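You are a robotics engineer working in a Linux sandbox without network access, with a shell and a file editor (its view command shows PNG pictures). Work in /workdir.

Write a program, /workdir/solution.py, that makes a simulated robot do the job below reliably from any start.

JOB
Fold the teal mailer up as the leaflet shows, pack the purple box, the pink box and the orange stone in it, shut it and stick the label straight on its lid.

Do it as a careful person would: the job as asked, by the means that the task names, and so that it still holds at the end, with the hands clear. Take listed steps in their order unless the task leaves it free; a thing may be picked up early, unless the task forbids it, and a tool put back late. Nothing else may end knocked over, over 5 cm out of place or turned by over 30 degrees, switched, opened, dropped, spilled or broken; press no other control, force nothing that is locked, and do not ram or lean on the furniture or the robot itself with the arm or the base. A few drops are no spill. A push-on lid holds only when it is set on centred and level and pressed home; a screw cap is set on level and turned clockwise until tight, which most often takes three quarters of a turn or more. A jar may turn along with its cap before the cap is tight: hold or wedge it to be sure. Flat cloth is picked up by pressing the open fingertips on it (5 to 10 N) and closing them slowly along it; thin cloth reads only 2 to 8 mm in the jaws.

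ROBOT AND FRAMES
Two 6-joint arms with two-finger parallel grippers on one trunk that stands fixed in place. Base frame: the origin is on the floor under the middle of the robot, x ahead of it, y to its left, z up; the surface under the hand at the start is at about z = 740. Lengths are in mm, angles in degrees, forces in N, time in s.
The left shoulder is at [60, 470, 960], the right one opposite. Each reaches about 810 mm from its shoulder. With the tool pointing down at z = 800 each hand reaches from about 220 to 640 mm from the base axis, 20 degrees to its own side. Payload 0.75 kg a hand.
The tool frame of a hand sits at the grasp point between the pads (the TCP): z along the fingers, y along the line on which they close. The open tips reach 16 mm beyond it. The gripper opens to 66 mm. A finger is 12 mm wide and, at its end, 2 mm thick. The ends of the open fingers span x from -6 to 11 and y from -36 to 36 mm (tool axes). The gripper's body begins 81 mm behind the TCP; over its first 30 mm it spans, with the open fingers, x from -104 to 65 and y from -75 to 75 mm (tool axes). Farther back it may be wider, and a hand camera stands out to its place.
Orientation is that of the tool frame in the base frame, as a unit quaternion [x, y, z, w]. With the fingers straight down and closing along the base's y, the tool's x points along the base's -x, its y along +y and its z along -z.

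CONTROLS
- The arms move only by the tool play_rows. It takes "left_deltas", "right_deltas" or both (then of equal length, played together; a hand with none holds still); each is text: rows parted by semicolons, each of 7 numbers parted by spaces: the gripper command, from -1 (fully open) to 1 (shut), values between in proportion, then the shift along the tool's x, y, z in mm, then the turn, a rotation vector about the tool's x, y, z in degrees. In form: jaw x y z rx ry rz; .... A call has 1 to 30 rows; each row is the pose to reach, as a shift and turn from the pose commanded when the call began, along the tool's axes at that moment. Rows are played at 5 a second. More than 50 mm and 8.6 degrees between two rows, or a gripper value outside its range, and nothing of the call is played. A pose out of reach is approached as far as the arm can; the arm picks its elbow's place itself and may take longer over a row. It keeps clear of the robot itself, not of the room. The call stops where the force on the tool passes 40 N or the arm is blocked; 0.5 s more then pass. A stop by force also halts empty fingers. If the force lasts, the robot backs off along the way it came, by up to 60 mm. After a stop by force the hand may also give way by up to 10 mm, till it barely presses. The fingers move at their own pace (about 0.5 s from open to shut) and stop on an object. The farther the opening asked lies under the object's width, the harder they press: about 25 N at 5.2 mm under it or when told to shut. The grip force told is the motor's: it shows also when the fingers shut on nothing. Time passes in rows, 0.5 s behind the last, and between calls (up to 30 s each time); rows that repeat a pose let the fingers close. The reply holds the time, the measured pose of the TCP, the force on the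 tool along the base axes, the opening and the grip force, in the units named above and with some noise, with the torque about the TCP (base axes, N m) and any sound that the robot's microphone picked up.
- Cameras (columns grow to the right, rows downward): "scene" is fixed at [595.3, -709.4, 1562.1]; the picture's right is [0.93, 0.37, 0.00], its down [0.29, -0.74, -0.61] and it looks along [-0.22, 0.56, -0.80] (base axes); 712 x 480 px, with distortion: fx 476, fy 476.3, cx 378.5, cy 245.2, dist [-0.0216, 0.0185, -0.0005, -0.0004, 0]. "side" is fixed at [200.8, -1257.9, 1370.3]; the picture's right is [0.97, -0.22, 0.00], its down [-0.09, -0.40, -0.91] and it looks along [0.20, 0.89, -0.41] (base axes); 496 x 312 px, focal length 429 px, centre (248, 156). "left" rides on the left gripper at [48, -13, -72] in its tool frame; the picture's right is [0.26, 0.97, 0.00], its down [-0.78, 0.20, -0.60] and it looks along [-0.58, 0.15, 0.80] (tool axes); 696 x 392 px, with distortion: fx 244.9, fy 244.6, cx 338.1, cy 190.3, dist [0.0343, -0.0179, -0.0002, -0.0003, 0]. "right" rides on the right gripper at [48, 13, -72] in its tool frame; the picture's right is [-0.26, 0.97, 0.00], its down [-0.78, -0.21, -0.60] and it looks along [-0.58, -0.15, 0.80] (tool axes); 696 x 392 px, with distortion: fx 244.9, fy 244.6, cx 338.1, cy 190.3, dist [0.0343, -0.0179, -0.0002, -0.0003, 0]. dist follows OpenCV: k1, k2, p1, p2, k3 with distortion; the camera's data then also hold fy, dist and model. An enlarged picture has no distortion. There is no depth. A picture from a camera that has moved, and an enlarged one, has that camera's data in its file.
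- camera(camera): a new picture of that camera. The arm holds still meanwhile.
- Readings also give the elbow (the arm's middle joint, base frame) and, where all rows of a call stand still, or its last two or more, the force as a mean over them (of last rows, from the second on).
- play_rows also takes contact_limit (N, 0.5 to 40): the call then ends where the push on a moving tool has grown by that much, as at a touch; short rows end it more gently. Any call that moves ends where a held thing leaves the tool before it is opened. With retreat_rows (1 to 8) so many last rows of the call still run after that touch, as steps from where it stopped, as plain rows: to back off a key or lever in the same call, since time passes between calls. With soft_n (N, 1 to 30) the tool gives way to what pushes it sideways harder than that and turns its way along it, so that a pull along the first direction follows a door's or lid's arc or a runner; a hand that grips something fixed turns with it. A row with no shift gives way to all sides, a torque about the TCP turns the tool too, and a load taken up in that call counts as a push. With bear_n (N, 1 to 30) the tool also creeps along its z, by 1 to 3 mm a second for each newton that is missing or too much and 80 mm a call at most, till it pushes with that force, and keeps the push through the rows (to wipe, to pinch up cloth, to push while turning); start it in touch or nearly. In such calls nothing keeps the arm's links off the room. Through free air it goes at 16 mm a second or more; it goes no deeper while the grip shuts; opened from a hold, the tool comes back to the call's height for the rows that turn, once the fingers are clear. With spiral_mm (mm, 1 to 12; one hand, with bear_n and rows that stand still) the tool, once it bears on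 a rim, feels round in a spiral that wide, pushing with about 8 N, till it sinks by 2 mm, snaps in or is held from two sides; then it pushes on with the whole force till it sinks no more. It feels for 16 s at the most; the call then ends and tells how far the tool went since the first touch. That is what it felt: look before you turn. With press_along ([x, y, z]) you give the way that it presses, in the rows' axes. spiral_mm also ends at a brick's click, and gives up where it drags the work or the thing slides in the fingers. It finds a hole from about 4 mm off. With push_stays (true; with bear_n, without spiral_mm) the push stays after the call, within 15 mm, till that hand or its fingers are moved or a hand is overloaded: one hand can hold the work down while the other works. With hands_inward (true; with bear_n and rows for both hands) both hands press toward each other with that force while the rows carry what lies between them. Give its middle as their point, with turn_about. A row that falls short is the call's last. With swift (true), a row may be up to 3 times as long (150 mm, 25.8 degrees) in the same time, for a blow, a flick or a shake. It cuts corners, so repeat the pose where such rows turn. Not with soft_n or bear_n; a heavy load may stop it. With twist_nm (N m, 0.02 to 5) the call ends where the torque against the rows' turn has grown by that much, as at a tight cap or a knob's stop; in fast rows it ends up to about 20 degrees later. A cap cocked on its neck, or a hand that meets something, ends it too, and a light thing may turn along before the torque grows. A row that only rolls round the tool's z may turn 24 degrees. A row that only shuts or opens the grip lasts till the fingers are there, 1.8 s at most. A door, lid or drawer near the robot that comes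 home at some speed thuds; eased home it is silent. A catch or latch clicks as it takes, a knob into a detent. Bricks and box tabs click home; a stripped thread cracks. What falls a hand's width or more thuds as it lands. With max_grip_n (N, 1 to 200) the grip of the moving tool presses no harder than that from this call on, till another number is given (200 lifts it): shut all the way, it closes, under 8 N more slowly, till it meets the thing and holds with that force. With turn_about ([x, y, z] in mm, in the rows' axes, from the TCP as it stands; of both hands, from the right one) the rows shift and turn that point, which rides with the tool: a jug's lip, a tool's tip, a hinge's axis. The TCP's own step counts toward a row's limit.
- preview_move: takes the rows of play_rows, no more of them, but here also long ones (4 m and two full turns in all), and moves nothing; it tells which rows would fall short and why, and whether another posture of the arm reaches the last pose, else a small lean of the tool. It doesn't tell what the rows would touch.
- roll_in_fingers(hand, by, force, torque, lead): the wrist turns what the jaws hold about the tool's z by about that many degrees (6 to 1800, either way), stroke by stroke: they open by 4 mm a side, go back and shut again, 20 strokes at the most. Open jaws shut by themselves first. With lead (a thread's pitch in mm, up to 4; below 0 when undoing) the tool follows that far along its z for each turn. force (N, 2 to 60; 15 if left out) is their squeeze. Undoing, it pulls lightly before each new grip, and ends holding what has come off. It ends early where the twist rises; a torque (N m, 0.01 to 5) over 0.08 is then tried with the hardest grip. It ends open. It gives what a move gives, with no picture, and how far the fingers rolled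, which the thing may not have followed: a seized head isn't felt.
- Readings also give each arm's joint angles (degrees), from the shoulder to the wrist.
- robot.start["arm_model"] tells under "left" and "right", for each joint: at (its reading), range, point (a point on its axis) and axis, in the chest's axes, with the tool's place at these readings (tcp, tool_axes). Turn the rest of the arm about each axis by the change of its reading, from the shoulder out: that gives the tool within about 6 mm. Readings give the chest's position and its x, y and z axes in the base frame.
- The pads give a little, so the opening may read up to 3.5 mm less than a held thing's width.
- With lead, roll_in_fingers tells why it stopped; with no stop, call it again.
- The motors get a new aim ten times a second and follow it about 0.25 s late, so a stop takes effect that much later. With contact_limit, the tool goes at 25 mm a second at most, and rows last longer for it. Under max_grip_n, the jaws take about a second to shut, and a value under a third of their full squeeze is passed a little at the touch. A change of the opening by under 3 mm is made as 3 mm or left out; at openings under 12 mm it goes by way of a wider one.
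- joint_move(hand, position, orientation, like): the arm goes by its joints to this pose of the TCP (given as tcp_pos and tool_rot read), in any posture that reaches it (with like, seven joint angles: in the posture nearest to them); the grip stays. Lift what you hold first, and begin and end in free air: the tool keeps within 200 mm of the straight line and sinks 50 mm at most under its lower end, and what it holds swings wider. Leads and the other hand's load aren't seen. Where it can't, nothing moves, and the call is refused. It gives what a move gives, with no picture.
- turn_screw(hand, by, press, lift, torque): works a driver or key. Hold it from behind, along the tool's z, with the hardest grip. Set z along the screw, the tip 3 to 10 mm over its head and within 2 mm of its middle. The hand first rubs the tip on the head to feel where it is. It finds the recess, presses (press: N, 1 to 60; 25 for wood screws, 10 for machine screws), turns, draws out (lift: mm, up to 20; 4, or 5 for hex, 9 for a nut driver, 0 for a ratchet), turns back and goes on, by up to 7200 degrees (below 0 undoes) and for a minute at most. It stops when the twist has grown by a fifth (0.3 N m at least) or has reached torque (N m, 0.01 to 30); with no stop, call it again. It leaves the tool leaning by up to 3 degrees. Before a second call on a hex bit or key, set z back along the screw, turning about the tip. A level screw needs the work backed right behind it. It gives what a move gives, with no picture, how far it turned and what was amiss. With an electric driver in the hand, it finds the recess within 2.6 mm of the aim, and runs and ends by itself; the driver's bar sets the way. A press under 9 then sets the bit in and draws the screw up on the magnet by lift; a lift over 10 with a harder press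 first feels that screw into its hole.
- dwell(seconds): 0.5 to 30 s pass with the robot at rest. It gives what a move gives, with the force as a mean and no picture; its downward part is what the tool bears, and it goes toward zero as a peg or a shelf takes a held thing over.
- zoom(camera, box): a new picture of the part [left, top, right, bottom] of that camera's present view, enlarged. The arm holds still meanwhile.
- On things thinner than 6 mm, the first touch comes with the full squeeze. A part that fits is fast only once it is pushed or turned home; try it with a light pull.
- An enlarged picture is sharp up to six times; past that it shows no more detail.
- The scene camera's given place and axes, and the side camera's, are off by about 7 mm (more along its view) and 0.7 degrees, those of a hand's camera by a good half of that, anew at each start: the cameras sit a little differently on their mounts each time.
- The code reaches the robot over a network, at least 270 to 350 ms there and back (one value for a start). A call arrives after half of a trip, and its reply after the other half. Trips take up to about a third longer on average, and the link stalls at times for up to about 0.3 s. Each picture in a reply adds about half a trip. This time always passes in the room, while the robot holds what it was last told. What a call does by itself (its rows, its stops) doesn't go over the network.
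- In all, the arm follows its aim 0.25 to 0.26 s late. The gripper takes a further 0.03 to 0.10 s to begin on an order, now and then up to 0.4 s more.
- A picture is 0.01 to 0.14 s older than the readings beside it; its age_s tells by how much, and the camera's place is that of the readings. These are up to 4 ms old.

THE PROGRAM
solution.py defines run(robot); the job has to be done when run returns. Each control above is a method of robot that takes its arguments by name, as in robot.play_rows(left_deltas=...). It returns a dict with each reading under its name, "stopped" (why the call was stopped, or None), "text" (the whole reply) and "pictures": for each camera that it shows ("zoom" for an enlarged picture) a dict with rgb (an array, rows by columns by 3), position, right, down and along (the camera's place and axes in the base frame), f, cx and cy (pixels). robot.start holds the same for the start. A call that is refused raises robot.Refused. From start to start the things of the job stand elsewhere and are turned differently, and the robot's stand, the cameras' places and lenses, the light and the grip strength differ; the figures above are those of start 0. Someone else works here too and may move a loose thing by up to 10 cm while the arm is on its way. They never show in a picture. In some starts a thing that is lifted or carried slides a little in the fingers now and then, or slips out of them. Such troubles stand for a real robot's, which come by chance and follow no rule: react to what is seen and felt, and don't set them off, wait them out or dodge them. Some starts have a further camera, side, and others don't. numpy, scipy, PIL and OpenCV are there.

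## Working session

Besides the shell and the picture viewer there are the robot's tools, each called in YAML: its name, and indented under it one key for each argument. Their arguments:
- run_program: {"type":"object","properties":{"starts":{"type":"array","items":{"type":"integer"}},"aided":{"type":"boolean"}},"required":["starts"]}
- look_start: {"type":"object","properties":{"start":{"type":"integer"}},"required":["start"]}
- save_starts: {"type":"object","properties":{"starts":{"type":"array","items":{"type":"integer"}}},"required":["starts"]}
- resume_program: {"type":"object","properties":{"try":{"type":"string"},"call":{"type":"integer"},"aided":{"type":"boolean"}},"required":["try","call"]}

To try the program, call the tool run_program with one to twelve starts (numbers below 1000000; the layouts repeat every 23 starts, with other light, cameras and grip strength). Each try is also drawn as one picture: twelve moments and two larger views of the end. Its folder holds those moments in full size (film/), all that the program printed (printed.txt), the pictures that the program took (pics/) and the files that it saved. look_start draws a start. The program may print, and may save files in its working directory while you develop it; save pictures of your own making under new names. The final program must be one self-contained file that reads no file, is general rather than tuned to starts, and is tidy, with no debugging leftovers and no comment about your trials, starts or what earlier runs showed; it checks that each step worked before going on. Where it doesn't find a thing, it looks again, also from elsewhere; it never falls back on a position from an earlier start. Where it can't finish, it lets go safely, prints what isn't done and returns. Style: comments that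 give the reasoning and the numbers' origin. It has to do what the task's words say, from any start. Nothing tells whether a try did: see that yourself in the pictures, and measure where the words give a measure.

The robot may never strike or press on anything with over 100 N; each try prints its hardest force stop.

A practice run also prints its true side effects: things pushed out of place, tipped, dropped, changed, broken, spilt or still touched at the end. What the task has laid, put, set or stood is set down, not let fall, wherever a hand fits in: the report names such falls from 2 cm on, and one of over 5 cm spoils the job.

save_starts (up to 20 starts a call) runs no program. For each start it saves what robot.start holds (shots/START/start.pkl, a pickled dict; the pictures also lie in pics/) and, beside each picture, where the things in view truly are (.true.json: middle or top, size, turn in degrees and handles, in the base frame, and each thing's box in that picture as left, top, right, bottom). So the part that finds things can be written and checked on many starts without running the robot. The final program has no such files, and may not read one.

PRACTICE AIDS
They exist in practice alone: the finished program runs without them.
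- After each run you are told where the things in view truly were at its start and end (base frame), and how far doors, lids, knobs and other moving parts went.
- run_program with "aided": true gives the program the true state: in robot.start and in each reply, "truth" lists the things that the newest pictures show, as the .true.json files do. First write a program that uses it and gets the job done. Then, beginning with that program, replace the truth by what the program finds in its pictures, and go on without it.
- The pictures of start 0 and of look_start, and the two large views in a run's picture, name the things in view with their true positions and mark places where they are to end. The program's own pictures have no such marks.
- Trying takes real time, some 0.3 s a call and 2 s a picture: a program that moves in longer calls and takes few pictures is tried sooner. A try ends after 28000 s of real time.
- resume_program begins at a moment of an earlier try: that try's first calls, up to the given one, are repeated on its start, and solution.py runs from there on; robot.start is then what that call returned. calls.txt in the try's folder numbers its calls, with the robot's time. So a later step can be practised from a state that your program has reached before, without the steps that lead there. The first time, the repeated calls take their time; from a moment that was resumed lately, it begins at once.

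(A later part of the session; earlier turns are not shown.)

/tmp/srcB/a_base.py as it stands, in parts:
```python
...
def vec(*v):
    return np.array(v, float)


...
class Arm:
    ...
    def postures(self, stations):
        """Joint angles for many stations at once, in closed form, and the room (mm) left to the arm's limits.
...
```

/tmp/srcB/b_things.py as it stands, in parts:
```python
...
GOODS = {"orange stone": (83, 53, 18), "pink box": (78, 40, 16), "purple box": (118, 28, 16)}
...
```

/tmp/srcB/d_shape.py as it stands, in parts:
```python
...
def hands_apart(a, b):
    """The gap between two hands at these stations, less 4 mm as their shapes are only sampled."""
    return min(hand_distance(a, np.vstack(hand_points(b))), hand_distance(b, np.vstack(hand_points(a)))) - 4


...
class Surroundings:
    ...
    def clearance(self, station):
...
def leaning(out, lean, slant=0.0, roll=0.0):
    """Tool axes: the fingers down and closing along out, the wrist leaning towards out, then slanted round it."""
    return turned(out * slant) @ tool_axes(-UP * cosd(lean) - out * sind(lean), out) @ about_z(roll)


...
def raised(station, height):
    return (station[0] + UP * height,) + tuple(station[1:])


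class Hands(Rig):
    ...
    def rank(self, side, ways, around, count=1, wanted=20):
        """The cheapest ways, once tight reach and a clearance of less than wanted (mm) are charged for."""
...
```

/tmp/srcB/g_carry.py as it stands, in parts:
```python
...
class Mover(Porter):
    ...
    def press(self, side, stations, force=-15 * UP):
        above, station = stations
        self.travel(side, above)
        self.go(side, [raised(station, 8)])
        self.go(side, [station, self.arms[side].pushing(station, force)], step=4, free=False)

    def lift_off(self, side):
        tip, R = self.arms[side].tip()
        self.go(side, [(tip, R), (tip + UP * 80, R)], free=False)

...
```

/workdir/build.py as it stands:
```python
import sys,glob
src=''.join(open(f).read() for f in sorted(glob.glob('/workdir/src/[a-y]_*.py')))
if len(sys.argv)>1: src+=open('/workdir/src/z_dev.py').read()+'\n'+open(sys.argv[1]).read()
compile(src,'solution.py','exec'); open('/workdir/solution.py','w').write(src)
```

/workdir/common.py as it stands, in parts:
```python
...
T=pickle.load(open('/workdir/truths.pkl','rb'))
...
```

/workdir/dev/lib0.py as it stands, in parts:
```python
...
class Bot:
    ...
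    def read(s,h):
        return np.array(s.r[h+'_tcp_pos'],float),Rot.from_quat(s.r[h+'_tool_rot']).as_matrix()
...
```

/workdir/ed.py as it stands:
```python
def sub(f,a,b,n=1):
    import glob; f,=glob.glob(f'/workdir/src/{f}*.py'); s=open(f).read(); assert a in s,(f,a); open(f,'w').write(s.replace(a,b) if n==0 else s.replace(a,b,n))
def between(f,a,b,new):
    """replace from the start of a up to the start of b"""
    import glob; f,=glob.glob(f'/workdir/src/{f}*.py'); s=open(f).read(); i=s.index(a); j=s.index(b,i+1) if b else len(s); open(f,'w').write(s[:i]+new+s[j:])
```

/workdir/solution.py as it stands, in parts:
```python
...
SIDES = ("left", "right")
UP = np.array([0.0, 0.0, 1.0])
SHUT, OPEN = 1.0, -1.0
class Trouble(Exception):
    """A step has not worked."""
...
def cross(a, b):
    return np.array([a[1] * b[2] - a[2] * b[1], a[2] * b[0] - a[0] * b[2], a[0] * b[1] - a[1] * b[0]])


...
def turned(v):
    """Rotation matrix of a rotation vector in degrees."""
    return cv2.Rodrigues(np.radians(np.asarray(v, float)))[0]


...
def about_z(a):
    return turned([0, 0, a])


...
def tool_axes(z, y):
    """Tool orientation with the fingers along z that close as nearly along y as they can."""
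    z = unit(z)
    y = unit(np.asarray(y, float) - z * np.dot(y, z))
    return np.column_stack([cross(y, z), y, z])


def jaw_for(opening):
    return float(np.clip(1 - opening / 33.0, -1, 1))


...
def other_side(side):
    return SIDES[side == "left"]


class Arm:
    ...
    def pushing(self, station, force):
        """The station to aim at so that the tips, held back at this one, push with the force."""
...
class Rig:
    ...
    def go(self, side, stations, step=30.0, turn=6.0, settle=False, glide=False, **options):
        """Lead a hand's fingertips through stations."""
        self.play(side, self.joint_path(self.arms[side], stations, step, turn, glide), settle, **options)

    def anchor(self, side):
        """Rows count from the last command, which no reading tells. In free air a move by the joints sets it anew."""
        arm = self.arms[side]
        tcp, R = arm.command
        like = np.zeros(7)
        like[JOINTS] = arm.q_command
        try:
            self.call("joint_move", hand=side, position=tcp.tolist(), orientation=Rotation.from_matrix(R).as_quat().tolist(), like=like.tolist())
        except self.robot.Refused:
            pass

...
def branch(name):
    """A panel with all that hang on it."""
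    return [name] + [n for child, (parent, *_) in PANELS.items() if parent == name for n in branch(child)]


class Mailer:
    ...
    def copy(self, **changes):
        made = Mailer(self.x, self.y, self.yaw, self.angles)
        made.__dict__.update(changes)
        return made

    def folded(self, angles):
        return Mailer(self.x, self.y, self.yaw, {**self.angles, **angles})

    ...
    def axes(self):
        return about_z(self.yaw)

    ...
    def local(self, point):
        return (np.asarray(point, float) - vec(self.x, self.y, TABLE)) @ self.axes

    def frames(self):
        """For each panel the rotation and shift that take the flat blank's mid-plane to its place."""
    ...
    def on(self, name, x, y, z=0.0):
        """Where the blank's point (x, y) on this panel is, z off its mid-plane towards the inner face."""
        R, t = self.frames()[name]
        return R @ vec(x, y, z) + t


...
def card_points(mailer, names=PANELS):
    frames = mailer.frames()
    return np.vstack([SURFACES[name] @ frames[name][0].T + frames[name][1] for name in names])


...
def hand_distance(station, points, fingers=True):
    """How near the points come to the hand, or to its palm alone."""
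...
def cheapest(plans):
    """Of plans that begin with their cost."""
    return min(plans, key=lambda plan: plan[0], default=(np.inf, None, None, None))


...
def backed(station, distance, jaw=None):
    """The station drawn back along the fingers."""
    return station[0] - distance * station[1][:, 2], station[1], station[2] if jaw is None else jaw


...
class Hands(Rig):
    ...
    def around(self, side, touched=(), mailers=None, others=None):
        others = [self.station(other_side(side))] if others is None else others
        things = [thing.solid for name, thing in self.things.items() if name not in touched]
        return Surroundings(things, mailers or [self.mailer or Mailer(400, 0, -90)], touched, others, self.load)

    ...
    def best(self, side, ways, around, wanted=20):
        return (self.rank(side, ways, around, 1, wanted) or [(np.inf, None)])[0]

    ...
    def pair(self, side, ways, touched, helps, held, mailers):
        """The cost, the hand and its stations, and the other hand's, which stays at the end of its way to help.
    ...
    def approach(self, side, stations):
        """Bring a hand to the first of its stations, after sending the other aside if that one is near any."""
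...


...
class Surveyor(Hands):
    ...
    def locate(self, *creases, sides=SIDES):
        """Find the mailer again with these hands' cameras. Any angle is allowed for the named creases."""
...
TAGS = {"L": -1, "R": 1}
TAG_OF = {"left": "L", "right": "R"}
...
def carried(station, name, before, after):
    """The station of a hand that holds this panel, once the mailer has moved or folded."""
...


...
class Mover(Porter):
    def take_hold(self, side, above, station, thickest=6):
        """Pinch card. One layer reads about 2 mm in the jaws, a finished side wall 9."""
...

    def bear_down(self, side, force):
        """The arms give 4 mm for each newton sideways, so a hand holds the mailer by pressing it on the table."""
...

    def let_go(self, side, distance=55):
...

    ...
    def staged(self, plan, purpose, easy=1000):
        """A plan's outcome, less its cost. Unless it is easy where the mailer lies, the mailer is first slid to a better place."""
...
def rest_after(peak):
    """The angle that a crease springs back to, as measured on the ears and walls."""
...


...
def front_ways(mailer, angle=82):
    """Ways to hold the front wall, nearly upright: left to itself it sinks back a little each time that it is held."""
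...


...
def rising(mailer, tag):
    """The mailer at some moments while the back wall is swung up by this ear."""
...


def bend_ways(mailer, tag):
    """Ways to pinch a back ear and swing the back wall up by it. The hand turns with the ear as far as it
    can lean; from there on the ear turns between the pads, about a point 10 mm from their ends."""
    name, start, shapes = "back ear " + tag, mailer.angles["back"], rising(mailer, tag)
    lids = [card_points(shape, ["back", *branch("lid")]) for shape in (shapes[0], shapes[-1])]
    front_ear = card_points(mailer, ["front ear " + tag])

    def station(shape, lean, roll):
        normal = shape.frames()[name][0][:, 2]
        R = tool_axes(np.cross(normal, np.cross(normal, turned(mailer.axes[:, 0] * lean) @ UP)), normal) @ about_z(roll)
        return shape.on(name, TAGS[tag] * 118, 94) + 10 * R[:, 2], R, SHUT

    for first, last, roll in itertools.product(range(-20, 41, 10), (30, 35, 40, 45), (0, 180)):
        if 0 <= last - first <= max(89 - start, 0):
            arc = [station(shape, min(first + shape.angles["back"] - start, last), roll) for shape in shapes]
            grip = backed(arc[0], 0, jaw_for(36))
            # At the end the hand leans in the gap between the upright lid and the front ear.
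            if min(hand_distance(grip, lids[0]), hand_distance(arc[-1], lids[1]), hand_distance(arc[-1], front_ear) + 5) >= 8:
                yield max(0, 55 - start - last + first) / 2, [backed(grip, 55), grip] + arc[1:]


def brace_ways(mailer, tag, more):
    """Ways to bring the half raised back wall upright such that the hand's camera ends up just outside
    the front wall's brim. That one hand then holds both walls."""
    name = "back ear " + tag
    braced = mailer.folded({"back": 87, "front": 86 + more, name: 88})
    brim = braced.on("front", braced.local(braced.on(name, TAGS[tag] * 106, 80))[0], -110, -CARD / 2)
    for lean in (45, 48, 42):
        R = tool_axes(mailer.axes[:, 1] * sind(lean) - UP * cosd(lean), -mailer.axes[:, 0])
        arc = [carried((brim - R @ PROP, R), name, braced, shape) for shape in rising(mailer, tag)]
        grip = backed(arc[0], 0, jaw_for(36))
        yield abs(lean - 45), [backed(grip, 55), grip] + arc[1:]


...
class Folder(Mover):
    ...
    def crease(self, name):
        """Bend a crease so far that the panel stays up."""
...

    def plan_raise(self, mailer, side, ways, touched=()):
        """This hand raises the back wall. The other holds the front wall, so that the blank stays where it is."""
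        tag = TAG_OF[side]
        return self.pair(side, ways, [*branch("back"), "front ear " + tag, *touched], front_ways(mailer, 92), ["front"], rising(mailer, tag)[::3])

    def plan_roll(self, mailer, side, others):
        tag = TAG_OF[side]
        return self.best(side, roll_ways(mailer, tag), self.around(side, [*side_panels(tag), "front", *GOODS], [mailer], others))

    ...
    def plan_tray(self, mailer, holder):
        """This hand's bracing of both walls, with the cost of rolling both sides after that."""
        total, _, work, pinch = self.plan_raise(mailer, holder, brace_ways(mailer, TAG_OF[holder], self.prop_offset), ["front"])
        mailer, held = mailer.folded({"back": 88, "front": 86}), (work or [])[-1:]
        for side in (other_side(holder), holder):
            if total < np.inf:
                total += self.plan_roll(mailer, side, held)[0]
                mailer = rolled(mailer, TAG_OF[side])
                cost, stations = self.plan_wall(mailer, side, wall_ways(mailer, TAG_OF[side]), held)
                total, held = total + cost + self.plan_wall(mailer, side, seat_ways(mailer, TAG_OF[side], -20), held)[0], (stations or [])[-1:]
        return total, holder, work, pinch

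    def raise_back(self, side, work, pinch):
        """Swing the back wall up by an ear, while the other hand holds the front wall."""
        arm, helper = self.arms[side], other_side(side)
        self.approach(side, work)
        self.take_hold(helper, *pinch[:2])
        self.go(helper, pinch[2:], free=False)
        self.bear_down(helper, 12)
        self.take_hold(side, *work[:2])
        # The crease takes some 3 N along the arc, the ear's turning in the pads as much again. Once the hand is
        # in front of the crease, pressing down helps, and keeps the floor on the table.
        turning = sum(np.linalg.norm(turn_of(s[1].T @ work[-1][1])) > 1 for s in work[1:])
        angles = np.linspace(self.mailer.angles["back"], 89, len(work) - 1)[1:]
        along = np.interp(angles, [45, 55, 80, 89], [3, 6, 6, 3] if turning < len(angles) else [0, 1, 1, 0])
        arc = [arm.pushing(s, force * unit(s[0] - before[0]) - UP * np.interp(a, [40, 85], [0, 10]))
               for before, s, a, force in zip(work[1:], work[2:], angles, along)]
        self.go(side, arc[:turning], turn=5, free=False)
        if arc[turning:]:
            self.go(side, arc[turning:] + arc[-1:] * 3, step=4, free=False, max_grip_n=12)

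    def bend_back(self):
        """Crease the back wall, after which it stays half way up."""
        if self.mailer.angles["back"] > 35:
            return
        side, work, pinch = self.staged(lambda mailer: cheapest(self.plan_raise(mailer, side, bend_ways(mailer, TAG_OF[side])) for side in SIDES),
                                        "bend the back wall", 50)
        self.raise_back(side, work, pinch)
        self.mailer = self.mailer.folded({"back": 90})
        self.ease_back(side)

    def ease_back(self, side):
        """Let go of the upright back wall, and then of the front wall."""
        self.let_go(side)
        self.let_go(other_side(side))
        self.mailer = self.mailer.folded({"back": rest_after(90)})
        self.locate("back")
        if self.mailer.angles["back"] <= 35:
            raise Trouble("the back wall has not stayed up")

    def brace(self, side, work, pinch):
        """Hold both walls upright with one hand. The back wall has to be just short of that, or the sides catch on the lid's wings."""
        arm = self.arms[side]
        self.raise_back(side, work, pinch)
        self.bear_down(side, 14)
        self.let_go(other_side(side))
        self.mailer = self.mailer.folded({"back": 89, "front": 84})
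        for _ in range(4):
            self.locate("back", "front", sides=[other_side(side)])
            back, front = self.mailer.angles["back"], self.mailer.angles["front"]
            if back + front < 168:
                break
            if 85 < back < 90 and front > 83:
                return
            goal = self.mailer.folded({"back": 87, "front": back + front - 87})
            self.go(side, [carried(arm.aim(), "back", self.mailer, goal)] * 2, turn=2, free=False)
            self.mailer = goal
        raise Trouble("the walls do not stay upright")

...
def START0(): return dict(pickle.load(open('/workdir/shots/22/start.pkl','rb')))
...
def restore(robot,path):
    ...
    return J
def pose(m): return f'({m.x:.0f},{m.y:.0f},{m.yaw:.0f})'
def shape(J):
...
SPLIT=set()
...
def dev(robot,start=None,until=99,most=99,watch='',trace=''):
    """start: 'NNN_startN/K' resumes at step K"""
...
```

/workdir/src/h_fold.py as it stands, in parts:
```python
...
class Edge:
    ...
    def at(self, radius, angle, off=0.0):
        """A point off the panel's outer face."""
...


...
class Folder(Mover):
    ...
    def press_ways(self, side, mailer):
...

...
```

```bash
cd /workdir && cat > /tmp/e.py <<'EOF'
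from ed import *
between('h_','def bend_ways','def brace_ways','''def bend_ways(mailer, tag):
    """Ways to pinch a back ear near its end and swing the back wall up by it. The hand turns with the ear until that
    is over the crease. Then it need only press down, and the ear turns between the pads, 10 mm from their ends."""
    name, start, shapes = "back ear " + tag, mailer.angles["back"], rising(mailer, tag)
    lids = [card_points(shape, ["back", *branch("lid")]) for shape in (shapes[0], shapes[-1])]
    front_ear = card_points(mailer, ["front ear " + tag])

    def station(shape, lean, roll):
        normal = shape.frames()[name][0][:, 2]
        R = tool_axes(np.cross(normal, np.cross(normal, turned(mailer.axes[:, 0] * lean) @ UP)), normal) @ about_z(roll)
        return shape.on(name, TAGS[tag] * 128, 77) + 10 * R[:, 2], R, SHUT

    for first, last, roll in itertools.product(range(-30, 21, 10), (20, 25, 30, 35, 40), (0, 180)):
        if 35 <= start + last - first <= 70 and last >= first:
            arc = [station(shape, min(first + shape.angles["back"] - start, last), roll) for shape in shapes]
            grip = backed(arc[0], 0, jaw_for(36))
            # At the end the hand leans in the gap between the upright lid and the front ear.
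            gap = min(hand_distance(grip, lids[0]), hand_distance(arc[-1], lids[1]), hand_distance(arc[-1], front_ear) + 8)
            if gap >= 8:
                eased = carried(arc[-1], name, shapes[-1], shapes[-1].folded({"back": 57}))
                yield abs(start + last - first - 50) / 2 + max(0, 18 - gap), [backed(grip, 55), grip] + arc[1:] + [eased]


''')
between('h_','    def plan_raise','    def plan_roll','''    def plan_bend(self, mailer, side):
        touched = ["floor", "front ear " + TAG_OF[side], *branch("back")]
        cost, stations = self.best(side, bend_ways(mailer, TAG_OF[side]), self.around(side, touched, [mailer], []))
        return cost, side, stations

''')
sub('h_','''        total, _, work, pinch = self.plan_raise(mailer, holder, brace_ways(mailer, TAG_OF[holder], self.prop_offset), ["front"])
''','''        tag = TAG_OF[holder]
        total, _, work, pinch = self.pair(holder, brace_ways(mailer, tag, self.prop_offset), ["front", "front ear " + tag, *branch("back")],
                                          front_ways(mailer, 92), ["front"], rising(mailer, tag)[::3])
''')
between('h_','    def raise_back','        self.bear_down(side, 14)','''    def bend_back(self):
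        """Crease the back wall, after which it stays half way up."""
        if self.mailer.angles["back"] > 35:
            return
        side, stations = self.staged(lambda mailer: cheapest(self.plan_bend(mailer, side) for side in SIDES), "bend the back wall", 50)
        above, grip, *arc, eased = stations
        self.approach(side, stations)
        self.take_hold(side, above, grip)
        # Pressed on the table, the crease stays behind while the ear is drawn over it.
        angles = np.linspace(self.mailer.angles["back"], 89, len(arc) + 1)[1:]
        arc = [self.arms[side].pushing(s, -UP * np.interp(a, [10, 45], [2, 12]) - self.mailer.axes[:, 1] * np.interp(a, [10, 35, 70], [0, 3, 1]))
               for s, a in zip(arc, angles)]
        self.go(side, arc + arc[-1:] * 2, step=5, turn=5, free=False)
        self.go(side, [eased], step=5, turn=5, free=False)
        self.let_go(side)
        self.mailer = self.mailer.folded({"back": rest_after(90)})
        self.locate("back")
        if self.mailer.angles["back"] <= 35:
            raise Trouble("the back wall has not stayed up")

    def brace(self, side, work, pinch):
        """Hold both walls upright with one hand. The back wall has to be just short of that, or the sides catch on the lid's wings."""
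        arm, helper = self.arms[side], other_side(side)
        self.approach(side, work)
        self.take_hold(helper, *pinch[:2])
        self.go(helper, pinch[2:], free=False)
        self.bear_down(helper, 12)
        self.take_hold(side, *work[:2])
        # Pressing down keeps the floor on the table, and helps once the hand is in front of the crease.
        self.go(side, [arm.pushing(s, -f * UP) for s, f in zip(work[2:], np.linspace(2, 12, len(work) - 2))], turn=5, free=False)
''')
EOF
PYTHONPATH=. python3 /tmp/e.py && cat > x.py <<'EOF'
def run(robot):
    SPLIT.update(['bend_back12'])
    dev(robot, start='103_start0/10', most=1, watch='bend_back brace', until=11)
EOF
python3 build.py x.py && grep -n "self.go(side, arc + arc\[-1:\] \* 2" solution.py && grep -n "def bend_back" solution.py && cat > /tmp/t.py <<'EOF'
exec(open('common.py').read())
import pickle
class Rb: start=START0(); Refused=Exception
J=restore(Rb(),'103_start0/ck_10.pkl')
print(pose(J.mailer),{k:round(v) for k,v in J.mailer.angles.items() if abs(v)>1})
for place in (J.mailer,J.mailer.copy(x=380,y=90,yaw=-90),J.mailer.copy(x=380,y=0,yaw=-90),J.mailer.copy(x=410,y=30,yaw=-90)):
  print(pose(place),len(list(bend_ways(place,'L'))))
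  for side in SIDES:
    c,_,st=J.plan_bend(place,side)
    if st: print(side,round(c),[ (place.local(s[0]).round(), (place.axes.T@s[1][:,2]).round(2),(place.axes.T@s[1][:,0]).round(2)) for s in (st[1],st[-2])])
EOF
python3 /tmp/t.py
```

```text
2051:        self.go(side, arc + arc[-1:] * 2, step=5, turn=5, free=False)
2039:    def bend_back(self):
(384,119,-102) {'front': 69, 'front ear L': 87, 'back ear L': 87, 'outer L': 37, 'front ear R': 84, 'back ear R': 85, 'outer R': 37}
(384,119,-102) 0
(380,90,-90) 0
(380,0,-90) 0
(410,30,-90) 0
```

```bash
cd /workdir && sed -n 1,125p src/d_shape.py | sed -n '1,110p' && cat > /tmp/t.py <<'EOF'
exec(open('common.py').read())
class Rb: start=START0(); Refused=Exception
J=restore(Rb(),'103_start0/ck_10.pkl')
mailer=J.mailer; tag='L'
name, start, shapes = "back ear " + tag, mailer.angles["back"], rising(mailer, tag)
lids = [card_points(shape, ["back", *branch("lid")]) for shape in (shapes[0], shapes[-1])]
front_ear = card_points(mailer, ["front ear " + tag])
def station(shape, lean, roll):
    normal = shape.frames()[name][0][:, 2]
    R = tool_axes(np.cross(normal, np.cross(normal, turned(mailer.axes[:, 0] * lean) @ UP)), normal) @ about_z(roll)
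    return shape.on(name, TAGS[tag] * 128, 77) + 10 * R[:, 2], R, SHUT
for roll in (0,180):
  print(roll,[(l,round(hand_distance(backed(station(shapes[0],l,roll),0,jaw_for(36)),lids[0]))) for l in range(-30,21,10)])
  print(roll,[(l,round(hand_distance(station(shapes[-1],l,roll),lids[1])),round(hand_distance(station(shapes[-1],l,roll),front_ear))) for l in range(10,50,5)], mailer.axes.T@station(shapes[-1],30,roll)[1])
EOF
python3 /tmp/t.py
```

```text
# ---------------------------------------------------------------- keeping the hands clear

class Solid:
    """A convex body, given as rings of four corners each."""

    def __init__(self, rings):
        rings = np.array(rings, float)
        self.planes = np.unique(ConvexHull(rings.reshape(-1, 3)).equations.round(4), axis=0)
        edges = [(r[k], r[k - 1]) for r in rings for k in range(4)] + [(a[k], b[k]) for a, b in zip(rings, rings[1:]) for k in range(4)]
        self.points = np.unique(np.vstack([np.linspace(a, b, int(np.linalg.norm(b - a) / 22) + 2) for a, b in edges]).round(2), axis=0)

    def distance(self, points):
        return (points @ self.planes[:, :3].T + self.planes[:, 3]).max(1)


def block(middle, axes, size):
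    return Solid([[middle + axes @ (vec(a, b, c) * size / 2) for a, b in ((-1, -1), (1, -1), (1, 1), (-1, 1))] for c in (-1, 1)])


class Thing:
    """A block that stands level: its middle, the heading of its first side, and its size."""

    def __init__(self, middle, yaw, size):
        self.middle, self.yaw, self.size = np.array(middle, float), yaw, np.array(size, float)
        self.axes = about_z(yaw)
        self.solid = block(self.middle, self.axes, self.size)

    def gap(self, points):
        """How near the points come, seen from above."""
        return (np.abs((points - self.middle) @ self.axes) - self.size / 2)[:, :2].max(1).min()


def hand_part(*sections):
    """From rectangular sections: depth behind the fingertips, x from, x to, y from, y to."""
    return Solid([[(x0, y0, -d), (x1, y0, -d), (x1, y1, -d), (x0, y1, -d)] for d, x0, x1, y0, y1 in sections])


# Measured on pictures of the gripper; the origin is the point between the fingertips' ends.
FINGER = hand_part((0, -4.8, 4.9, 0, 2.2), (30, -16, 14, 0, 14), (65, -28, 28, 0, 25), (90, -28, 28, 0, 25))
PALM = (hand_part((88, -32, 28, -75, 75), (125, -32, 28, -75, 75)),       # rail
        hand_part((125, -37, 33, -35, 35), (245, -37, 33, -35, 35)),      # motor and wrist
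        hand_part((86, 28, 64, -26, 26), (122, 28, 64, -26, 26)),         # the camera in use
        hand_part((100, -114, -32, -26, 26), (165, -114, -32, -26, 26)))  # the stalk opposite
PALM_POINTS = np.vstack([part.points for part in PALM])


def hand_points(station):
    """Points on the palm and on the fingers of a hand at this station."""
    tip, R, jaw = station
    finger = FINGER.points + (0, 16.5 * (1 - jaw), 0)
    return PALM_POINTS @ R.T + tip, np.vstack([finger, finger * (1, -1, 1)]) @ R.T + tip


def hand_distance(station, points, fingers=True):
    """How near the points come to the hand, or to its palm alone."""
    tip, R, jaw = station
    local = (points - tip) @ R
    local = local[(np.abs(local - (-25, 0, -120)) < (140, 125, 175)).all(1)]
    if not len(local):
        return 50.0
    parts = [part.distance(local).min() for part in PALM]
    if fingers:
        parts.append(FINGER.distance(np.c_[local[:, 0], np.abs(local[:, 1]) - 16.5 * (1 - jaw), local[:, 2]]).min())
    return min(parts)


def hands_apart(a, b):
    """The gap between two hands at these stations, less 4 mm as their shapes are only sampled."""
    return min(hand_distance(a, np.vstack(hand_points(b))), hand_distance(b, np.vstack(hand_points(a)))) - 4


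def plate_distance(points):
    """The plate that carries the arms ends at x = 175 and is 833 high."""
    return np.maximum(points[:, 0] - 175, points[:, 2] - 833).min()


# The robot refuses poses in which one of these balls (x, y, z from the fingertips, radius) would meet a plate
# 10 mm shorter and 4 mm lower. Fitted to the answers of preview_move, to within 6 mm.
BALLS = np.array([(0, s * y, z, r) for y, z, r in ((34, -17, 25), (35, -63, 44), (54, -105, 41)) for s in (1, -1)]
                 + [(50, 0, -120, 39), (-102, 15, -130, 26), (-102, -15, -130, 26)], float)


def plate_room(tip, R):
    beyond = (BALLS[:, :3] @ R.T + tip)[:, ::2] - (165, 829)
    return (np.linalg.norm(np.maximum(beyond, 0), axis=1) - BALLS[:, 3]).min()


class Surroundings:
    """What a hand has to keep clear of: the table, the robot's own plate, things, card that stands up, the other hand."""

    def __init__(self, things, mailers, touched=(), others=(), load=None):
        self.things, self.others, self.load = things, others, load
        card = np.unique(np.vstack([card_points(m, [name for name in PANELS if name not in touched or name == "floor"]) for m in mailers]).round(1), axis=0)
        self.points = np.vstack([card[card[:, 2] > TABLE + 8]] + [thing.points for thing in things])

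    def clearance(self, station):
        palm, fingers = hand_points(station)
        hand = np.vstack([palm, fingers])
        gaps = [palm[:, 2].min() - TABLE - CARD, plate_distance(hand), plate_room(*station[:2]), hand_distance(station, self.points)]
        gaps += [thing.distance(hand).min() for thing in self.things]
        gaps += [hands_apart(station, other) for other in self.others]
        if self.load:
            tip, R = station[:2]
            gaps += [self.load.distance((self.points - tip) @ R).min(), plate_distance(self.load.points @ R.T + tip)]
            gaps += [thing.distance(self.load.points @ R.T + tip).min() for thing in self.things]
        return min(gaps)


0 [(-30, 22), (-20, 25), (-10, 25), (0, 28), (10, 25), (20, 24)]
0 [(10, -9, 9), (15, -2, 5), (20, 5, 1), (25, 11, 0), (30, 17, -1), (35, 23, -1), (40, 25, -2), (45, 24, -3)] [[ 0.   1.   0. ]
 [ 0.9 -0.   0.5]
 [ 0.5  0.  -0.9]]
180 [(-30, 23), (-20, 25), (-10, 25), (0, 28), (10, 25), (20, 24)]
180 [(10, -25, 9), (15, -21, 5), (20, -19, 1), (25, -14, 0), (30, -9, -1), (35, 1, -1), (40, 10, -2), (45, 18, -4)] [[-0.  -1.   0. ]
 [-0.9  0.   0.5]
 [-0.5 -0.  -0.9]]
```

```bash
cd /workdir && cat > /tmp/e.py <<'EOF'
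from ed import *
sub('h_','''    front_ear = card_points(mailer, ["front ear " + tag])

    def station(shape, lean, roll):''','''
    def station(shape, lean, roll):''')
sub('h_','TAGS[tag] * 128, 77)','TAGS[tag] * 128, 79)')
sub('h_','(20, 25, 30, 35, 40), (0, 180)):','(25, 30, 40), (0, 180)):')
sub('h_','''            # At the end the hand leans in the gap between the upright lid and the front ear.
            gap = min(hand_distance(grip, lids[0]), hand_distance(arc[-1], lids[1]), hand_distance(arc[-1], front_ear) + 8)
            if gap >= 8:
''','''            # At the end the hand leans just clear of the upright lid, and may brush the front ear.
            if min(hand_distance(grip, lids[0]), hand_distance(arc[-1], lids[1])) >= 8:
''')
sub('h_','abs(start + last - first - 50) / 2 + max(0, 18 - gap),','abs(start + last - first - 50) / 2 + last - 25,')
EOF
PYTHONPATH=. python3 /tmp/e.py && cat > /tmp/t.py <<'EOF'
exec(open('common.py').read())
class Rb: start=START0(); Refused=Exception
J=restore(Rb(),'103_start0/ck_10.pkl')
for place in (J.mailer,J.mailer.copy(x=380,y=90,yaw=-90),J.mailer.copy(x=380,y=0,yaw=-90),J.mailer.copy(x=410,y=30,yaw=-90)):
  print(pose(place),len(list(bend_ways(place,'L'))))
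  for side in SIDES:
    c,_,st=J.plan_bend(place,side)
    if st: print(side,round(c),[ (place.local(s[0]).round(), (place.axes.T@s[1][:,2]).round(2),(place.axes.T@s[1][:,0]).round(2)) for s in (st[1],st[-2])])
EOF
python3 /tmp/t.py; python3 build.py x.py
```

```text
(384,119,-102) 14
left 14 [(array([-91.,  76.,  30.]), array([ 0.1, -0.3, -0.9]), array([ 0. ,  0.9, -0.3])), (array([-91.,  19.,  19.]), array([ 0. ,  0.4, -0.9]), array([0. , 0.9, 0.4]))]
(380,90,-90) 14
left 7 [(array([-91.,  76.,  30.]), array([ 0.1, -0.3, -0.9]), array([ 0. ,  0.9, -0.3])), (array([-91.,  19.,  19.]), array([ 0. ,  0.4, -0.9]), array([0. , 0.9, 0.4]))]
(380,0,-90) 14
left 13 [(array([-91.,  77.,  30.]), array([ 0.1, -0.2, -1. ]), array([ 0. ,  1. , -0.2])), (array([-91.,  19.,  19.]), array([ 0. ,  0.4, -0.9]), array([0. , 0.9, 0.4]))]
right 11 [(array([92., 77., 30.]), array([-0.1, -0.2, -1. ]), array([-0. ,  1. , -0.2])), (array([91., 19., 19.]), array([-0. ,  0.4, -0.9]), array([-0. ,  0.9,  0.4]))]
(410,30,-90) 14
left 16 [(array([-91.,  77.,  30.]), array([ 0.1, -0.2, -1. ]), array([ 0. ,  1. , -0.2])), (array([-91.,  19.,  19.]), array([ 0. ,  0.4, -0.9]), array([0. , 0.9, 0.4]))]
right 48 [(array([92., 79., 29.]), array([-0.1,  0. , -1. ]), array([-0.,  1.,  0.])), (array([91., 22., 21.]), array([-0. ,  0.6, -0.8]), array([-0. ,  0.8,  0.6]))]
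```

resume_program:
  try: "103_start0"
  call: 245
  aided: true

```text
start 0: the program ran to its end; ended at 716 s after 39 calls; force stops 0; side effects: none; picture: runs/112_start0/film.png
truly, at the start (base frame, mm): teal mailer middle [381.0, 49.0, 741.0], turned -98.0 degrees; purple box middle [580.0, 199.0, 748.0], turned 20.0 degrees; teal mailer inside top [385.0, 48.0, 743.0], turned -98.0 degrees; pink box middle [355.0, -234.0, 748.0], turned 34.0 degrees; orange stone middle [581.0, -182.0, 749.0], turned 150.0 degrees; label middle [453.0, -355.0, 815.0], turned -90.0 degrees; teal mailer front wall middle [301.0, 59.0, 741.0], turned to -0.0 degrees (shut 90.0, open 0.0); teal mailer left front ear middle [316.0, 171.0, 741.0], turned to -0.0 degrees (shut 90.0, open 0.0); teal mailer left outer wall middle [397.0, 170.0, 741.0], turned to -0.0 degrees (shut 90.0, open 0.0); teal mailer back wall middle [462.0, 38.0, 741.0], turned to -0.0 degrees (shut 90.0, open 0.0); teal mailer right front ear middle [287.0, -53.0, 741.0], turned to -0.0 degrees (shut 90.0, open 0.0); teal mailer right outer wall middle [365.0, -73.0, 741.0], turned to -0.0 degrees (shut 90.0, open 0.0); teal mailer left wall top middle [401.0, 202.0, 741.0], turned to 0.0 degrees (shut 90.0, open 0.0); teal mailer left back ear middle [475.0, 150.0, 741.0], turned to 0.0 degrees (shut 90.0, open 0.0); teal mailer right inner wall middle [357.0, -136.0, 741.0], turned to 0.0 degrees (shut 90.0, open 0.0); teal mailer right wall top middle [361.0, -105.0, 741.0], turned to 0.0 degrees (shut 90.0, open 0.0)
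truly, at the end (base frame, mm): teal mailer middle [337.0, 137.0, 742.0], turned -103.0 degrees; purple box middle [639.0, 289.0, 748.0], turned 0.0 degrees; teal mailer inside top [341.0, 136.0, 743.0], turned -103.0 degrees; pink box middle [320.0, -335.0, 748.0], turned 90.0 degrees; orange stone middle [581.0, -182.0, 749.0], turned 150.0 degrees; label middle [453.0, -355.0, 815.0], turned -90.0 degrees; teal mailer right inner wall middle [300.0, -31.0, 791.0], turned to 0.8 degrees (shut 90.0, open 0.0); teal mailer left front ear middle [316.0, 234.0, 776.0], turned to 88.2 degrees (shut 90.0, open 0.0); teal mailer right wall top middle [305.0, -5.0, 774.0], turned to 0.7 degrees (shut 90.0, open 0.0); teal mailer right front ear middle [276.0, 56.0, 776.0], turned to 85.5 degrees (shut 90.0, open 0.0); teal mailer front wall middle [275.0, 151.0, 768.0], turned to 66.9 degrees (shut 90.0, open 0.0); teal mailer right outer wall middle [311.0, 21.0, 757.0], turned to 31.6 degrees (shut 90.0, open 0.0); teal mailer left inner wall middle [375.0, 304.0, 793.0], turned to 1.0 degrees (shut 90.0, open 0.0); teal mailer left wall top middle [369.0, 278.0, 775.0], turned to 0.9 degrees (shut 90.0, open 0.0); teal mailer left outer wall middle [363.0, 252.0, 757.0], turned to 32.7 degrees (shut 90.0, open 0.0); teal mailer right back ear middle [395.0, 30.0, 764.0], turned to 85.8 degrees (shut 90.0, open 0.0)
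truly, parts that move: teal mailer front wall turns from 90 (shut) to 0 (open) degrees: -0 at the start, -0 to 67.9 on the way, 66.9 at the end; teal mailer left front ear turns from 90 (shut) to 0 (open) degrees: -0 at the start, -0 to 88.3 on the way, 88.2 at the end; teal mailer left outer wall turns from 90 (shut) to 0 (open) degrees: -0 at the start, -0 to 35.5 on the way, 32.7 at the end; teal mailer back wall turns from 90 (shut) to 0 (open) degrees: -0 at the start, -0 to 14 on the way, 0.2 at the end; teal mailer right front ear turns from 90 (shut) to 0 (open) degrees: -0 at the start, -0 to 85.7 on the way, 85.5 at the end; teal mailer right outer wall turns from 90 (shut) to 0 (open) degrees: -0 at the start, -0 to 36.1 on the way, 31.6 at the end; teal mailer left wall top turns from 90 (shut) to 0 (open) degrees: 0 at the start, 0 to 1.2 on the way, 0.9 at the end; teal mailer left back ear turns from 90 (shut) to 0 (open) degrees: 0 at the start, 0 to 89.8 on the way, 86.9 at the end
While raising the walls and rolling the sides: the back wall has not stayed up.
```

```bash
cd /workdir && ./L 5 380
```

```text
/workdir/runs/112_start0
STEP 10 @245 raising the walls and rolling the sides t=657 cpu=0
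    245 plan bend the back wall 14l
    252 bend_back12 l A [-92.7  70.2  33.7] B [-90.9  70.2  33.8] lag [0.3 0.2 2.8] F [ 2.  7. -0.] o 1.8 24.9
         tray[-5. -3.  2.]0.4 fr68 ba9 feL88 beL88 oL35 beR86
    255 bend_back12 l A [-93.5  64.5  35.8] B [-91.4  64.5  35.9] lag [-1.2  3.2  5.5] F [2. 7. 2.] o 2.1 25.1
         tray[-5. -6.  1.]1.4 fr68 ba14 feL88 beL88 oL35 beR86
    257 bend_back12 l A [-92.5  56.2  35.3] B [-90.4  56.2  35.4] lag [-0.7  5.   7.2] F [2. 8. 2.] o 2.1 25.0
         tray[ -5. -16.   1.]0.4 fr67 ba14 feL88 beL88 oL34 beR86
    259 bend_back12 l A [-92.4  47.8  34.6] B [-90.3  47.8  34.7] lag [ 0.1  6.8 10. ] F [1. 6. 4.] o 2.1 25.2
         tray[ -4. -27.   1.]1.4 fr67 ba12 feL88 beL88 oL34 beR86
    261 bend_back12 l A [-93.8  43.6  34.5] B [-91.7  43.6  34.6] lag [ 1.8  8.9 12.7] F [2. 5. 6.] o 2.1 24.7
         tray[ -5. -30.   1.]1.4 fr67 ba12 feL88 beL88 oL34 beR86
    263 bend_back12 l A [-94.4  37.7  34.1] B [-92.3  37.7  34.2] lag [ 1.8  8.9 13.3] F [2. 7. 6.] o 2.1 25.2
         tray[ -7. -38.   1.]0.4 fr67 ba11 feL88 beL88 oL34 beR86
    265 bend_back12 l A [-94.7  34.8  33.8] B [-92.6  34.8  33.8] lag [ 1.9 11.6 14.9] F [2. 7. 7.] o 2.1 25.1
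         tray[ -8. -41.   2.]1.4 fr67 ba11 feL88 beL88 oL34 beR86
    267 bend_back12 l A [-94.7  31.2  33.5] B [-92.6  31.2  33.6] lag [ 2.3 13.2 17.7] F [2. 7. 9.] o 2.1 25.2
         tray[ -7. -46.   1.]0.4 fr67 ba9 feL88 beL89 oL34 beR86
    269 bend_back12 l A [-95.   28.2  28.8] B [-92.9  28.2  28.9] lag [ 1.9 15.3 17.2] F [ 0.  5. 18.] o 2.1 24.9
         tray[ -8. -54.   2.]0.4 fr67 feL88 beL89 oL34 beR86
    271 bend_back12 l A [-94.7  28.4  28.7] B [-92.6  28.4  28.7] lag [ 2.2 19.9 22.1] F [-1.  3. 26.] o 2.1 25.1
         tray[ -8. -54.   2.]0.4 fr67 feL88 beL90 oL34 beR86
    273 bend_back12 l A [-94.7  28.3  28.7] B [-92.6  28.3  28.7] lag [ 2.3 19.8 22.1] F [-0.  5. 26.] o 2.1 24.8
         tray[ -8. -54.   2.]0.4 fr67 feL88 beL90 oL34 beR86
    275 bend_back12 l A [-94.7  28.3  28.7] B [-92.6  28.3  28.7] lag [ 2.3 19.8 22.1] F [-0.  5. 25.] o 2.1 24.5
         tray[ -8. -54.   2.]0.4 fr67 feL88 beL90 oL34 beR86
    277 bend_back13 l A [-93.4  34.5  35.1] B [-91.3  34.4  35.1] lag [-1.1  0.5  0.7] F [-3. -4.  2.] o 2.1 25.0
         tray[ -6. -51.  29.]0.4 fr67 li13 feL88 beL90 oL34 beR86
    283 loc (340,130,-103) d45 e(3.4,-6.6,-0.4) 134:0.17 525:0.82 oL33/33 oR31/32
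  TROUBLE 283 the back wall has not stayed up ['build_tray', 'bend_back']
While raising the walls and rolling the sides: the back wall has not stayed up.
```

View /workdir/m.png

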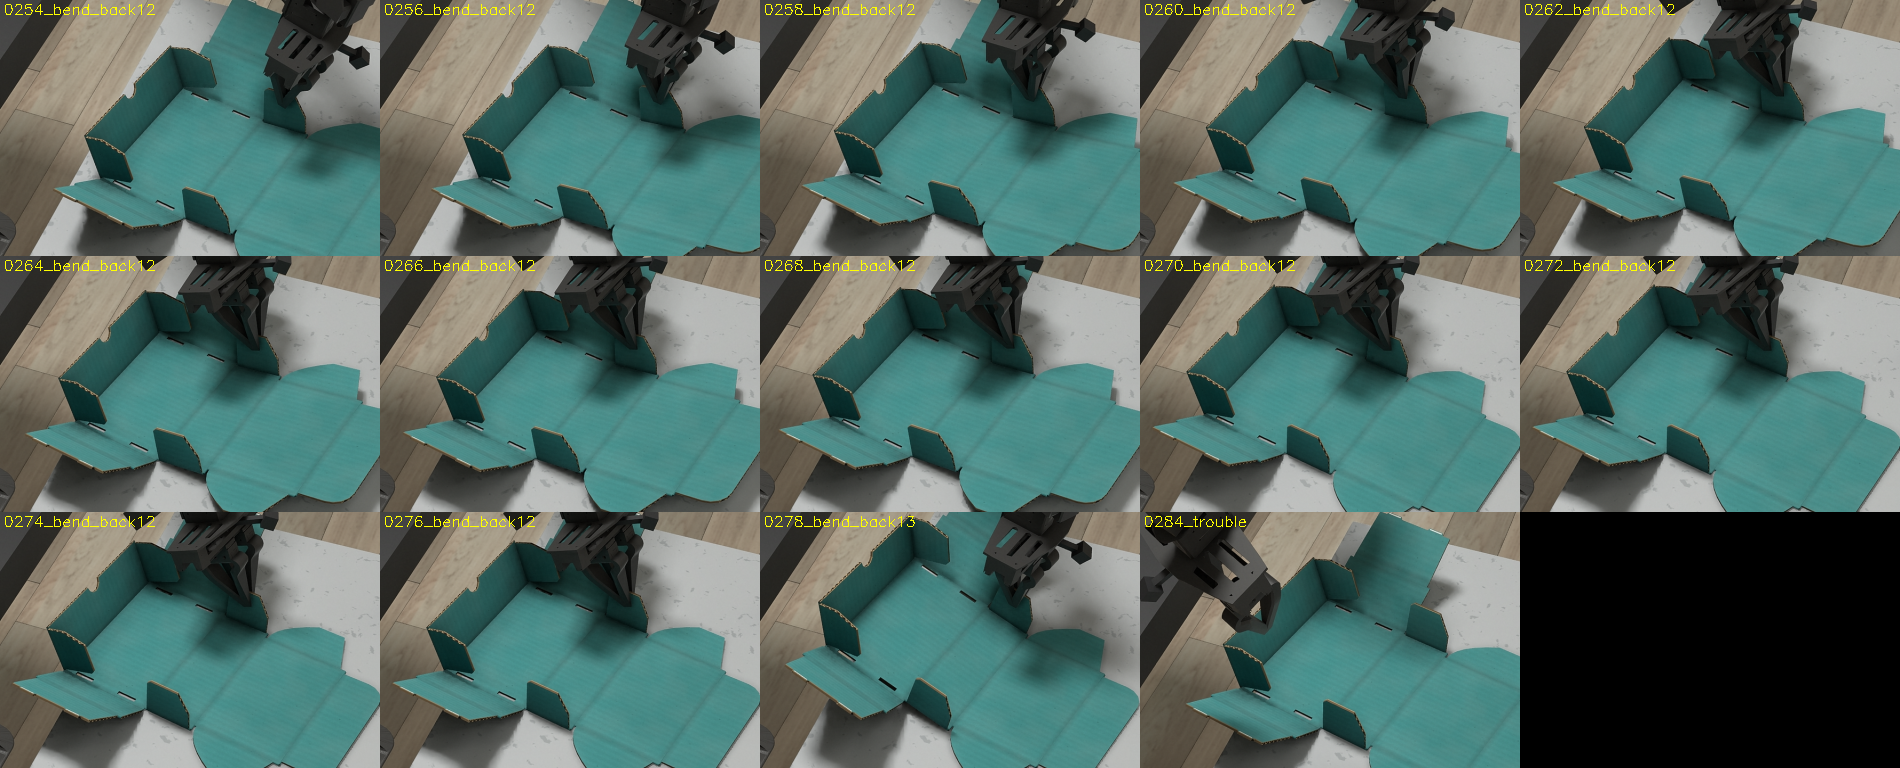

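```bash
cd /workdir && cat > /tmp/e.py <<'EOF'
from ed import *
sub('h_','return shape.on(name, TAGS[tag] * 128, 79) + 10 * R[:, 2], R, SHUT','return shape.on(name, TAGS[tag] * 131, 71) + 6 * R[:, 2], R, SHUT')
sub('h_','10 mm from their ends."""','6 mm from their ends."""')
sub('h_','(25, 30, 40), (0, 180)):','(20, 25, 30, 40), (0, 180)):')
sub('h_','''                eased = carried(arc[-1], name, shapes[-1], shapes[-1].folded({"back": 57}))
''','')
sub('h_','abs(start + last - first - 50) / 2 + last - 25, [backed(grip, 55), grip] + arc[1:] + [eased]','abs(start + last - first - 55) / 2 + (last - 20) / 2, [backed(grip, 55), grip] + arc[1:]')
between('h_','    def plan_bend','    def plan_roll','''    def plan_bend(self, mailer, side):
        """This hand bends the back wall. The other presses on the floor, so that the blank stays where it is."""
        tag = TAG_OF[side]
        return self.pair(side, bend_ways(mailer, tag), ["front ear " + tag, *branch("back")],
                         self.press_ways(other_side(side), mailer), [], rising(mailer, tag)[::-3])

''')
between('h_','        side, stations = self.staged(lambda mailer: cheapest(self.plan_bend','        self.mailer = self.mailer.folded({"back": rest_after(90)})','''        side, work, press = self.staged(lambda mailer: cheapest(self.plan_bend(mailer, side) for side in SIDES), "bend the back wall", 60)
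        self.approach(side, work)
        self.press(other_side(side), press, -18 * UP)
        self.take_hold(side, *work[:2])
        angles = np.linspace(self.mailer.angles["back"], 89, len(work) - 1)[1:]
        pulls, presses = np.interp(angles, [0, 20, 45, 80], [1, 2, 3, 1]), np.interp(angles, [20, 50], [1, 13])
        arc = [self.arms[side].pushing(s, -pull * self.mailer.axes[:, 1] - down * UP) for s, pull, down in zip(work[2:], pulls, presses)]
        self.go(side, arc + arc[-1:] * 2, step=5, turn=5, free=False)
        self.let_go(side)
        self.lift_off(other_side(side))
''')
EOF
PYTHONPATH=. python3 /tmp/e.py && cat > /tmp/t.py <<'EOF'
exec(open('common.py').read())
class Rb: start=START0(); Refused=Exception
J=restore(Rb(),'103_start0/ck_10.pkl')
for place in (J.mailer,J.mailer.copy(x=380,y=90,yaw=-90),J.mailer.copy(x=380,y=0,yaw=-90),J.mailer.copy(x=410,y=30,yaw=-90)):
  print(pose(place),len(list(bend_ways(place,'L'))))
  for side in SIDES:
    c,_,st,pr=J.plan_bend(place,side)
    if st: print(side,round(c),[ (place.local(s[0]).round(), (place.axes.T@s[1][:,2]).round(2)) for s in (st[1],st[-1],pr[1])])
EOF
python3 /tmp/t.py; python3 build.py x.py
```

```text
(384,119,-102) 16
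left 83 [(array([-92.,  69.,  37.]), array([ 0.1, -0.3, -0.9])), (array([-91.,  14.,  15.]), array([ 0. ,  0.3, -0.9])), (array([ 35., -20.,   4.]), array([-0.4,  0.1, -0.9]))]
(380,90,-90) 16
(380,0,-90) 16
left 91 [(array([-92.,  70.,  37.]), array([ 0.1, -0.2, -1. ])), (array([-91.,  15.,  15.]), array([ 0. ,  0.5, -0.9])), (array([ 35., -20.,   4.]), array([-0.4, -0. , -0.9]))]
(410,30,-90) 16
left 90 [(array([-92.,  70.,  37.]), array([ 0.1, -0.2, -1. ])), (array([-91.,  15.,  15.]), array([ 0. ,  0.5, -0.9])), (array([ 35., -20.,   4.]), array([-0.4, -0. , -0.9]))]
```

```bash
cd /workdir && cat > /tmp/t.py <<'EOF'
exec(open('common.py').read())
class Rb: start=START0(); Refused=Exception
J=restore(Rb(),'103_start0/ck_10.pkl')
for place in (J.mailer,J.mailer.copy(x=380,y=90,yaw=-90),J.mailer.copy(x=380,y=0,yaw=-90),J.mailer.copy(x=410,y=30,yaw=-90)):
  print(pose(place))
  side='left';tag='L'
  shapes=rising(place,tag)[::-3]
  works=J.rank(side,bend_ways(place,tag),J.around(side,["front ear L",*branch("back"),*GOODS],[place],[]),3)
  print([round(c) for c,_ in works])
  res=[]
  ar=J.around('right',GOODS,shapes,[])
  for x,y,head,lean,roll in itertools.product((0,20,40,60),(-25,-10,5,20),(0,-25,-50,-75),(15,25,35),range(-180,180,45)):
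    out=place.axes@about_z(head)@vec(1,0,0)
    st=(place.at(x,y,4),leaning(out,lean,0,roll),SHUT)
    room=J.arms['right'].postures([raised(st,70),st])[1].min()
    if room<10: continue
    g=min(hands_apart(st,w) for w in (works[0][1][-1],works[0][1][6]))
    if g<8: continue
    res.append((min(g,ar.clearance(st)),g,x,y,head,lean,roll,room))
  for x in (0,20,40,60):
    print('  ',[tuple(int(v) for v in r) for r in sorted(res,reverse=True) if r[2]==x][:3])
  c,_,w,h=J.pair(side,bend_ways(place,tag),["front ear L",*branch("back")],front_ways(place,78),['front'],shapes)
  print('  front pinch',round(c),h and (place.local(h[1][0]).round(),(place.axes.T@h[1][1][:,2]).round(2)))
EOF
python3 /tmp/t.py
```

```text
(384,119,-102)
[27, 27, 31]
   [(-21, 10, 0, 20, 0, 35, -135, 16)]
   [(0, 18, 20, -10, 0, 35, 0, 35), (0, 18, 20, -25, 0, 35, 0, 38), (-1, 13, 20, -25, -25, 35, -90, 34)]
   [(3, 11, 40, -25, 0, 15, -90, 18), (2, 11, 40, -10, -25, 25, 0, 36), (0, 10, 40, -10, -50, 25, -180, 27)]
   [(1, 12, 60, 20, -75, 25, -135, 13), (1, 13, 60, 5, -50, 15, -90, 21), (0, 9, 60, 5, -50, 15, -45, 20)]
  front pinch 33 (array([ 28., -67.,  38.]), array([-0.5,  0.3, -0.8]))
(380,90,-90)
[22, 23, 23]
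   [(-21, 10, 0, 20, 0, 35, -135, 21)]
   [(0, 18, 20, -10, 0, 35, 0, 43), (0, 18, 20, -25, 0, 35, 0, 47), (-2, 15, 20, -25, 0, 35, 45, 47)]
   [(3, 11, 40, -25, 0, 15, -90, 36), (2, 11, 40, -10, -25, 25, 0, 51), (0, 8, 40, -10, -50, 25, 0, 48)]
   [(1, 12, 60, 20, -75, 25, -135, 23), (1, 13, 60, 5, -50, 15, -90, 40), (0, 9, 60, 5, -50, 15, -45, 40)]
  front pinch 37 (array([ 60., -67.,  38.]), array([-0.3,  0.3, -0.9]))
(380,0,-90)
[27, 28, 35]
   [(-16, 8, 0, -10, 0, 35, -135, 53), (-25, 9, 0, 5, 0, 35, -135, 58)]
   [(-2, 15, 20, -25, 0, 35, 45, 46), (-3, 18, 20, -25, 0, 35, -45, 45), (-3, 8, 20, -25, 0, 25, -90, 60)]
   [(3, 11, 40, -25, 0, 15, -90, 75), (2, 10, 40, -10, -25, 25, 0, 27), (0, 9, 40, -10, -50, 25, -180, 30)]
   [(1, 12, 60, 20, -75, 25, -135, 27), (1, 8, 60, 5, -50, 15, -90, 31), (0, 10, 60, 5, -50, 15, -45, 72)]
  front pinch 43 (array([ 60., -67.,  38.]), array([-0.3,  0.3, -0.9]))
(410,30,-90)
[29, 30, 37]
   [(-16, 8, 0, -10, 0, 35, -135, 48), (-25, 9, 0, 5, 0, 35, -135, 43)]
   [(0, 17, 20, -10, 0, 35, 0, 10), (-2, 15, 20, -25, 0, 35, 45, 58), (-3, 9, 20, -10, -50, 35, -90, 15)]
   [(3, 11, 40, -25, 0, 15, -90, 54), (2, 10, 40, -10, -25, 25, 0, 46), (0, 9, 40, -10, -50, 25, -180, 48)]
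   [(1, 12, 60, 20, -75, 25, -135, 13), (1, 8, 60, 5, -50, 15, -90, 26), (0, 10, 60, 5, -50, 15, -45, 58)]
  front pinch 44 (array([ 60., -67.,  38.]), array([-0.3,  0.3, -0.9]))
```

```bash
cd /workdir && cat > /tmp/e.py <<'EOF'
from ed import *
between('h_','    def plan_bend','    def plan_roll','''    def plan_bend(self, mailer, side):
        """This hand bends the back wall. The other holds the front wall, so that the blank stays where it is."""
        tag = TAG_OF[side]
        return self.pair(side, bend_ways(mailer, tag), ["front ear " + tag, *branch("back")], front_ways(mailer, 78), ["front"], rising(mailer, tag)[::-3])

''')
sub('h_','''        side, work, press = self.staged(lambda mailer: cheapest(self.plan_bend(mailer, side) for side in SIDES), "bend the back wall", 60)
        self.approach(side, work)
        self.press(other_side(side), press, -18 * UP)
        self.take_hold(side, *work[:2])
''','''        side, work, pinch = self.staged(lambda mailer: cheapest(self.plan_bend(mailer, side) for side in SIDES), "bend the back wall", 60)
        self.take_both(side, work, pinch)
''')
sub('h_','''        self.let_go(side)
        self.lift_off(other_side(side))
''','''        self.let_go(side)
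        self.let_go(other_side(side))
''')
sub('h_','''        arm, helper = self.arms[side], other_side(side)
        self.approach(side, work)
        self.take_hold(helper, *pinch[:2])
        self.go(helper, pinch[2:], free=False)
        self.bear_down(helper, 12)
        self.take_hold(side, *work[:2])
''','''        arm = self.arms[side]
        self.take_both(side, work, pinch)
''')
sub('h_','''    def bend_back(self):''','''    def take_both(self, side, work, pinch):
        """The other hand takes the front wall and bears down on it, then this one takes the back ear."""
        helper = other_side(side)
        self.approach(side, work)
        self.take_hold(helper, *pinch[:2])
        self.go(helper, pinch[2:], free=False)
        self.bear_down(helper, 15)
        self.take_hold(side, *work[:2])

    def bend_back(self):''')
EOF
PYTHONPATH=. python3 /tmp/e.py && python3 build.py x.py && grep -n "self.go(side, arc + arc\[-1:\] \* 2" solution.py && grep -n "def bend_back" solution.py
```

```text
2054:        self.go(side, arc + arc[-1:] * 2, step=5, turn=5, free=False)
2045:    def bend_back(self):
```

```bash
cd /workdir && sed -i 's/bend_back12/bend_back9/' x.py && python3 build.py x.py
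```

```text
(no output)
```

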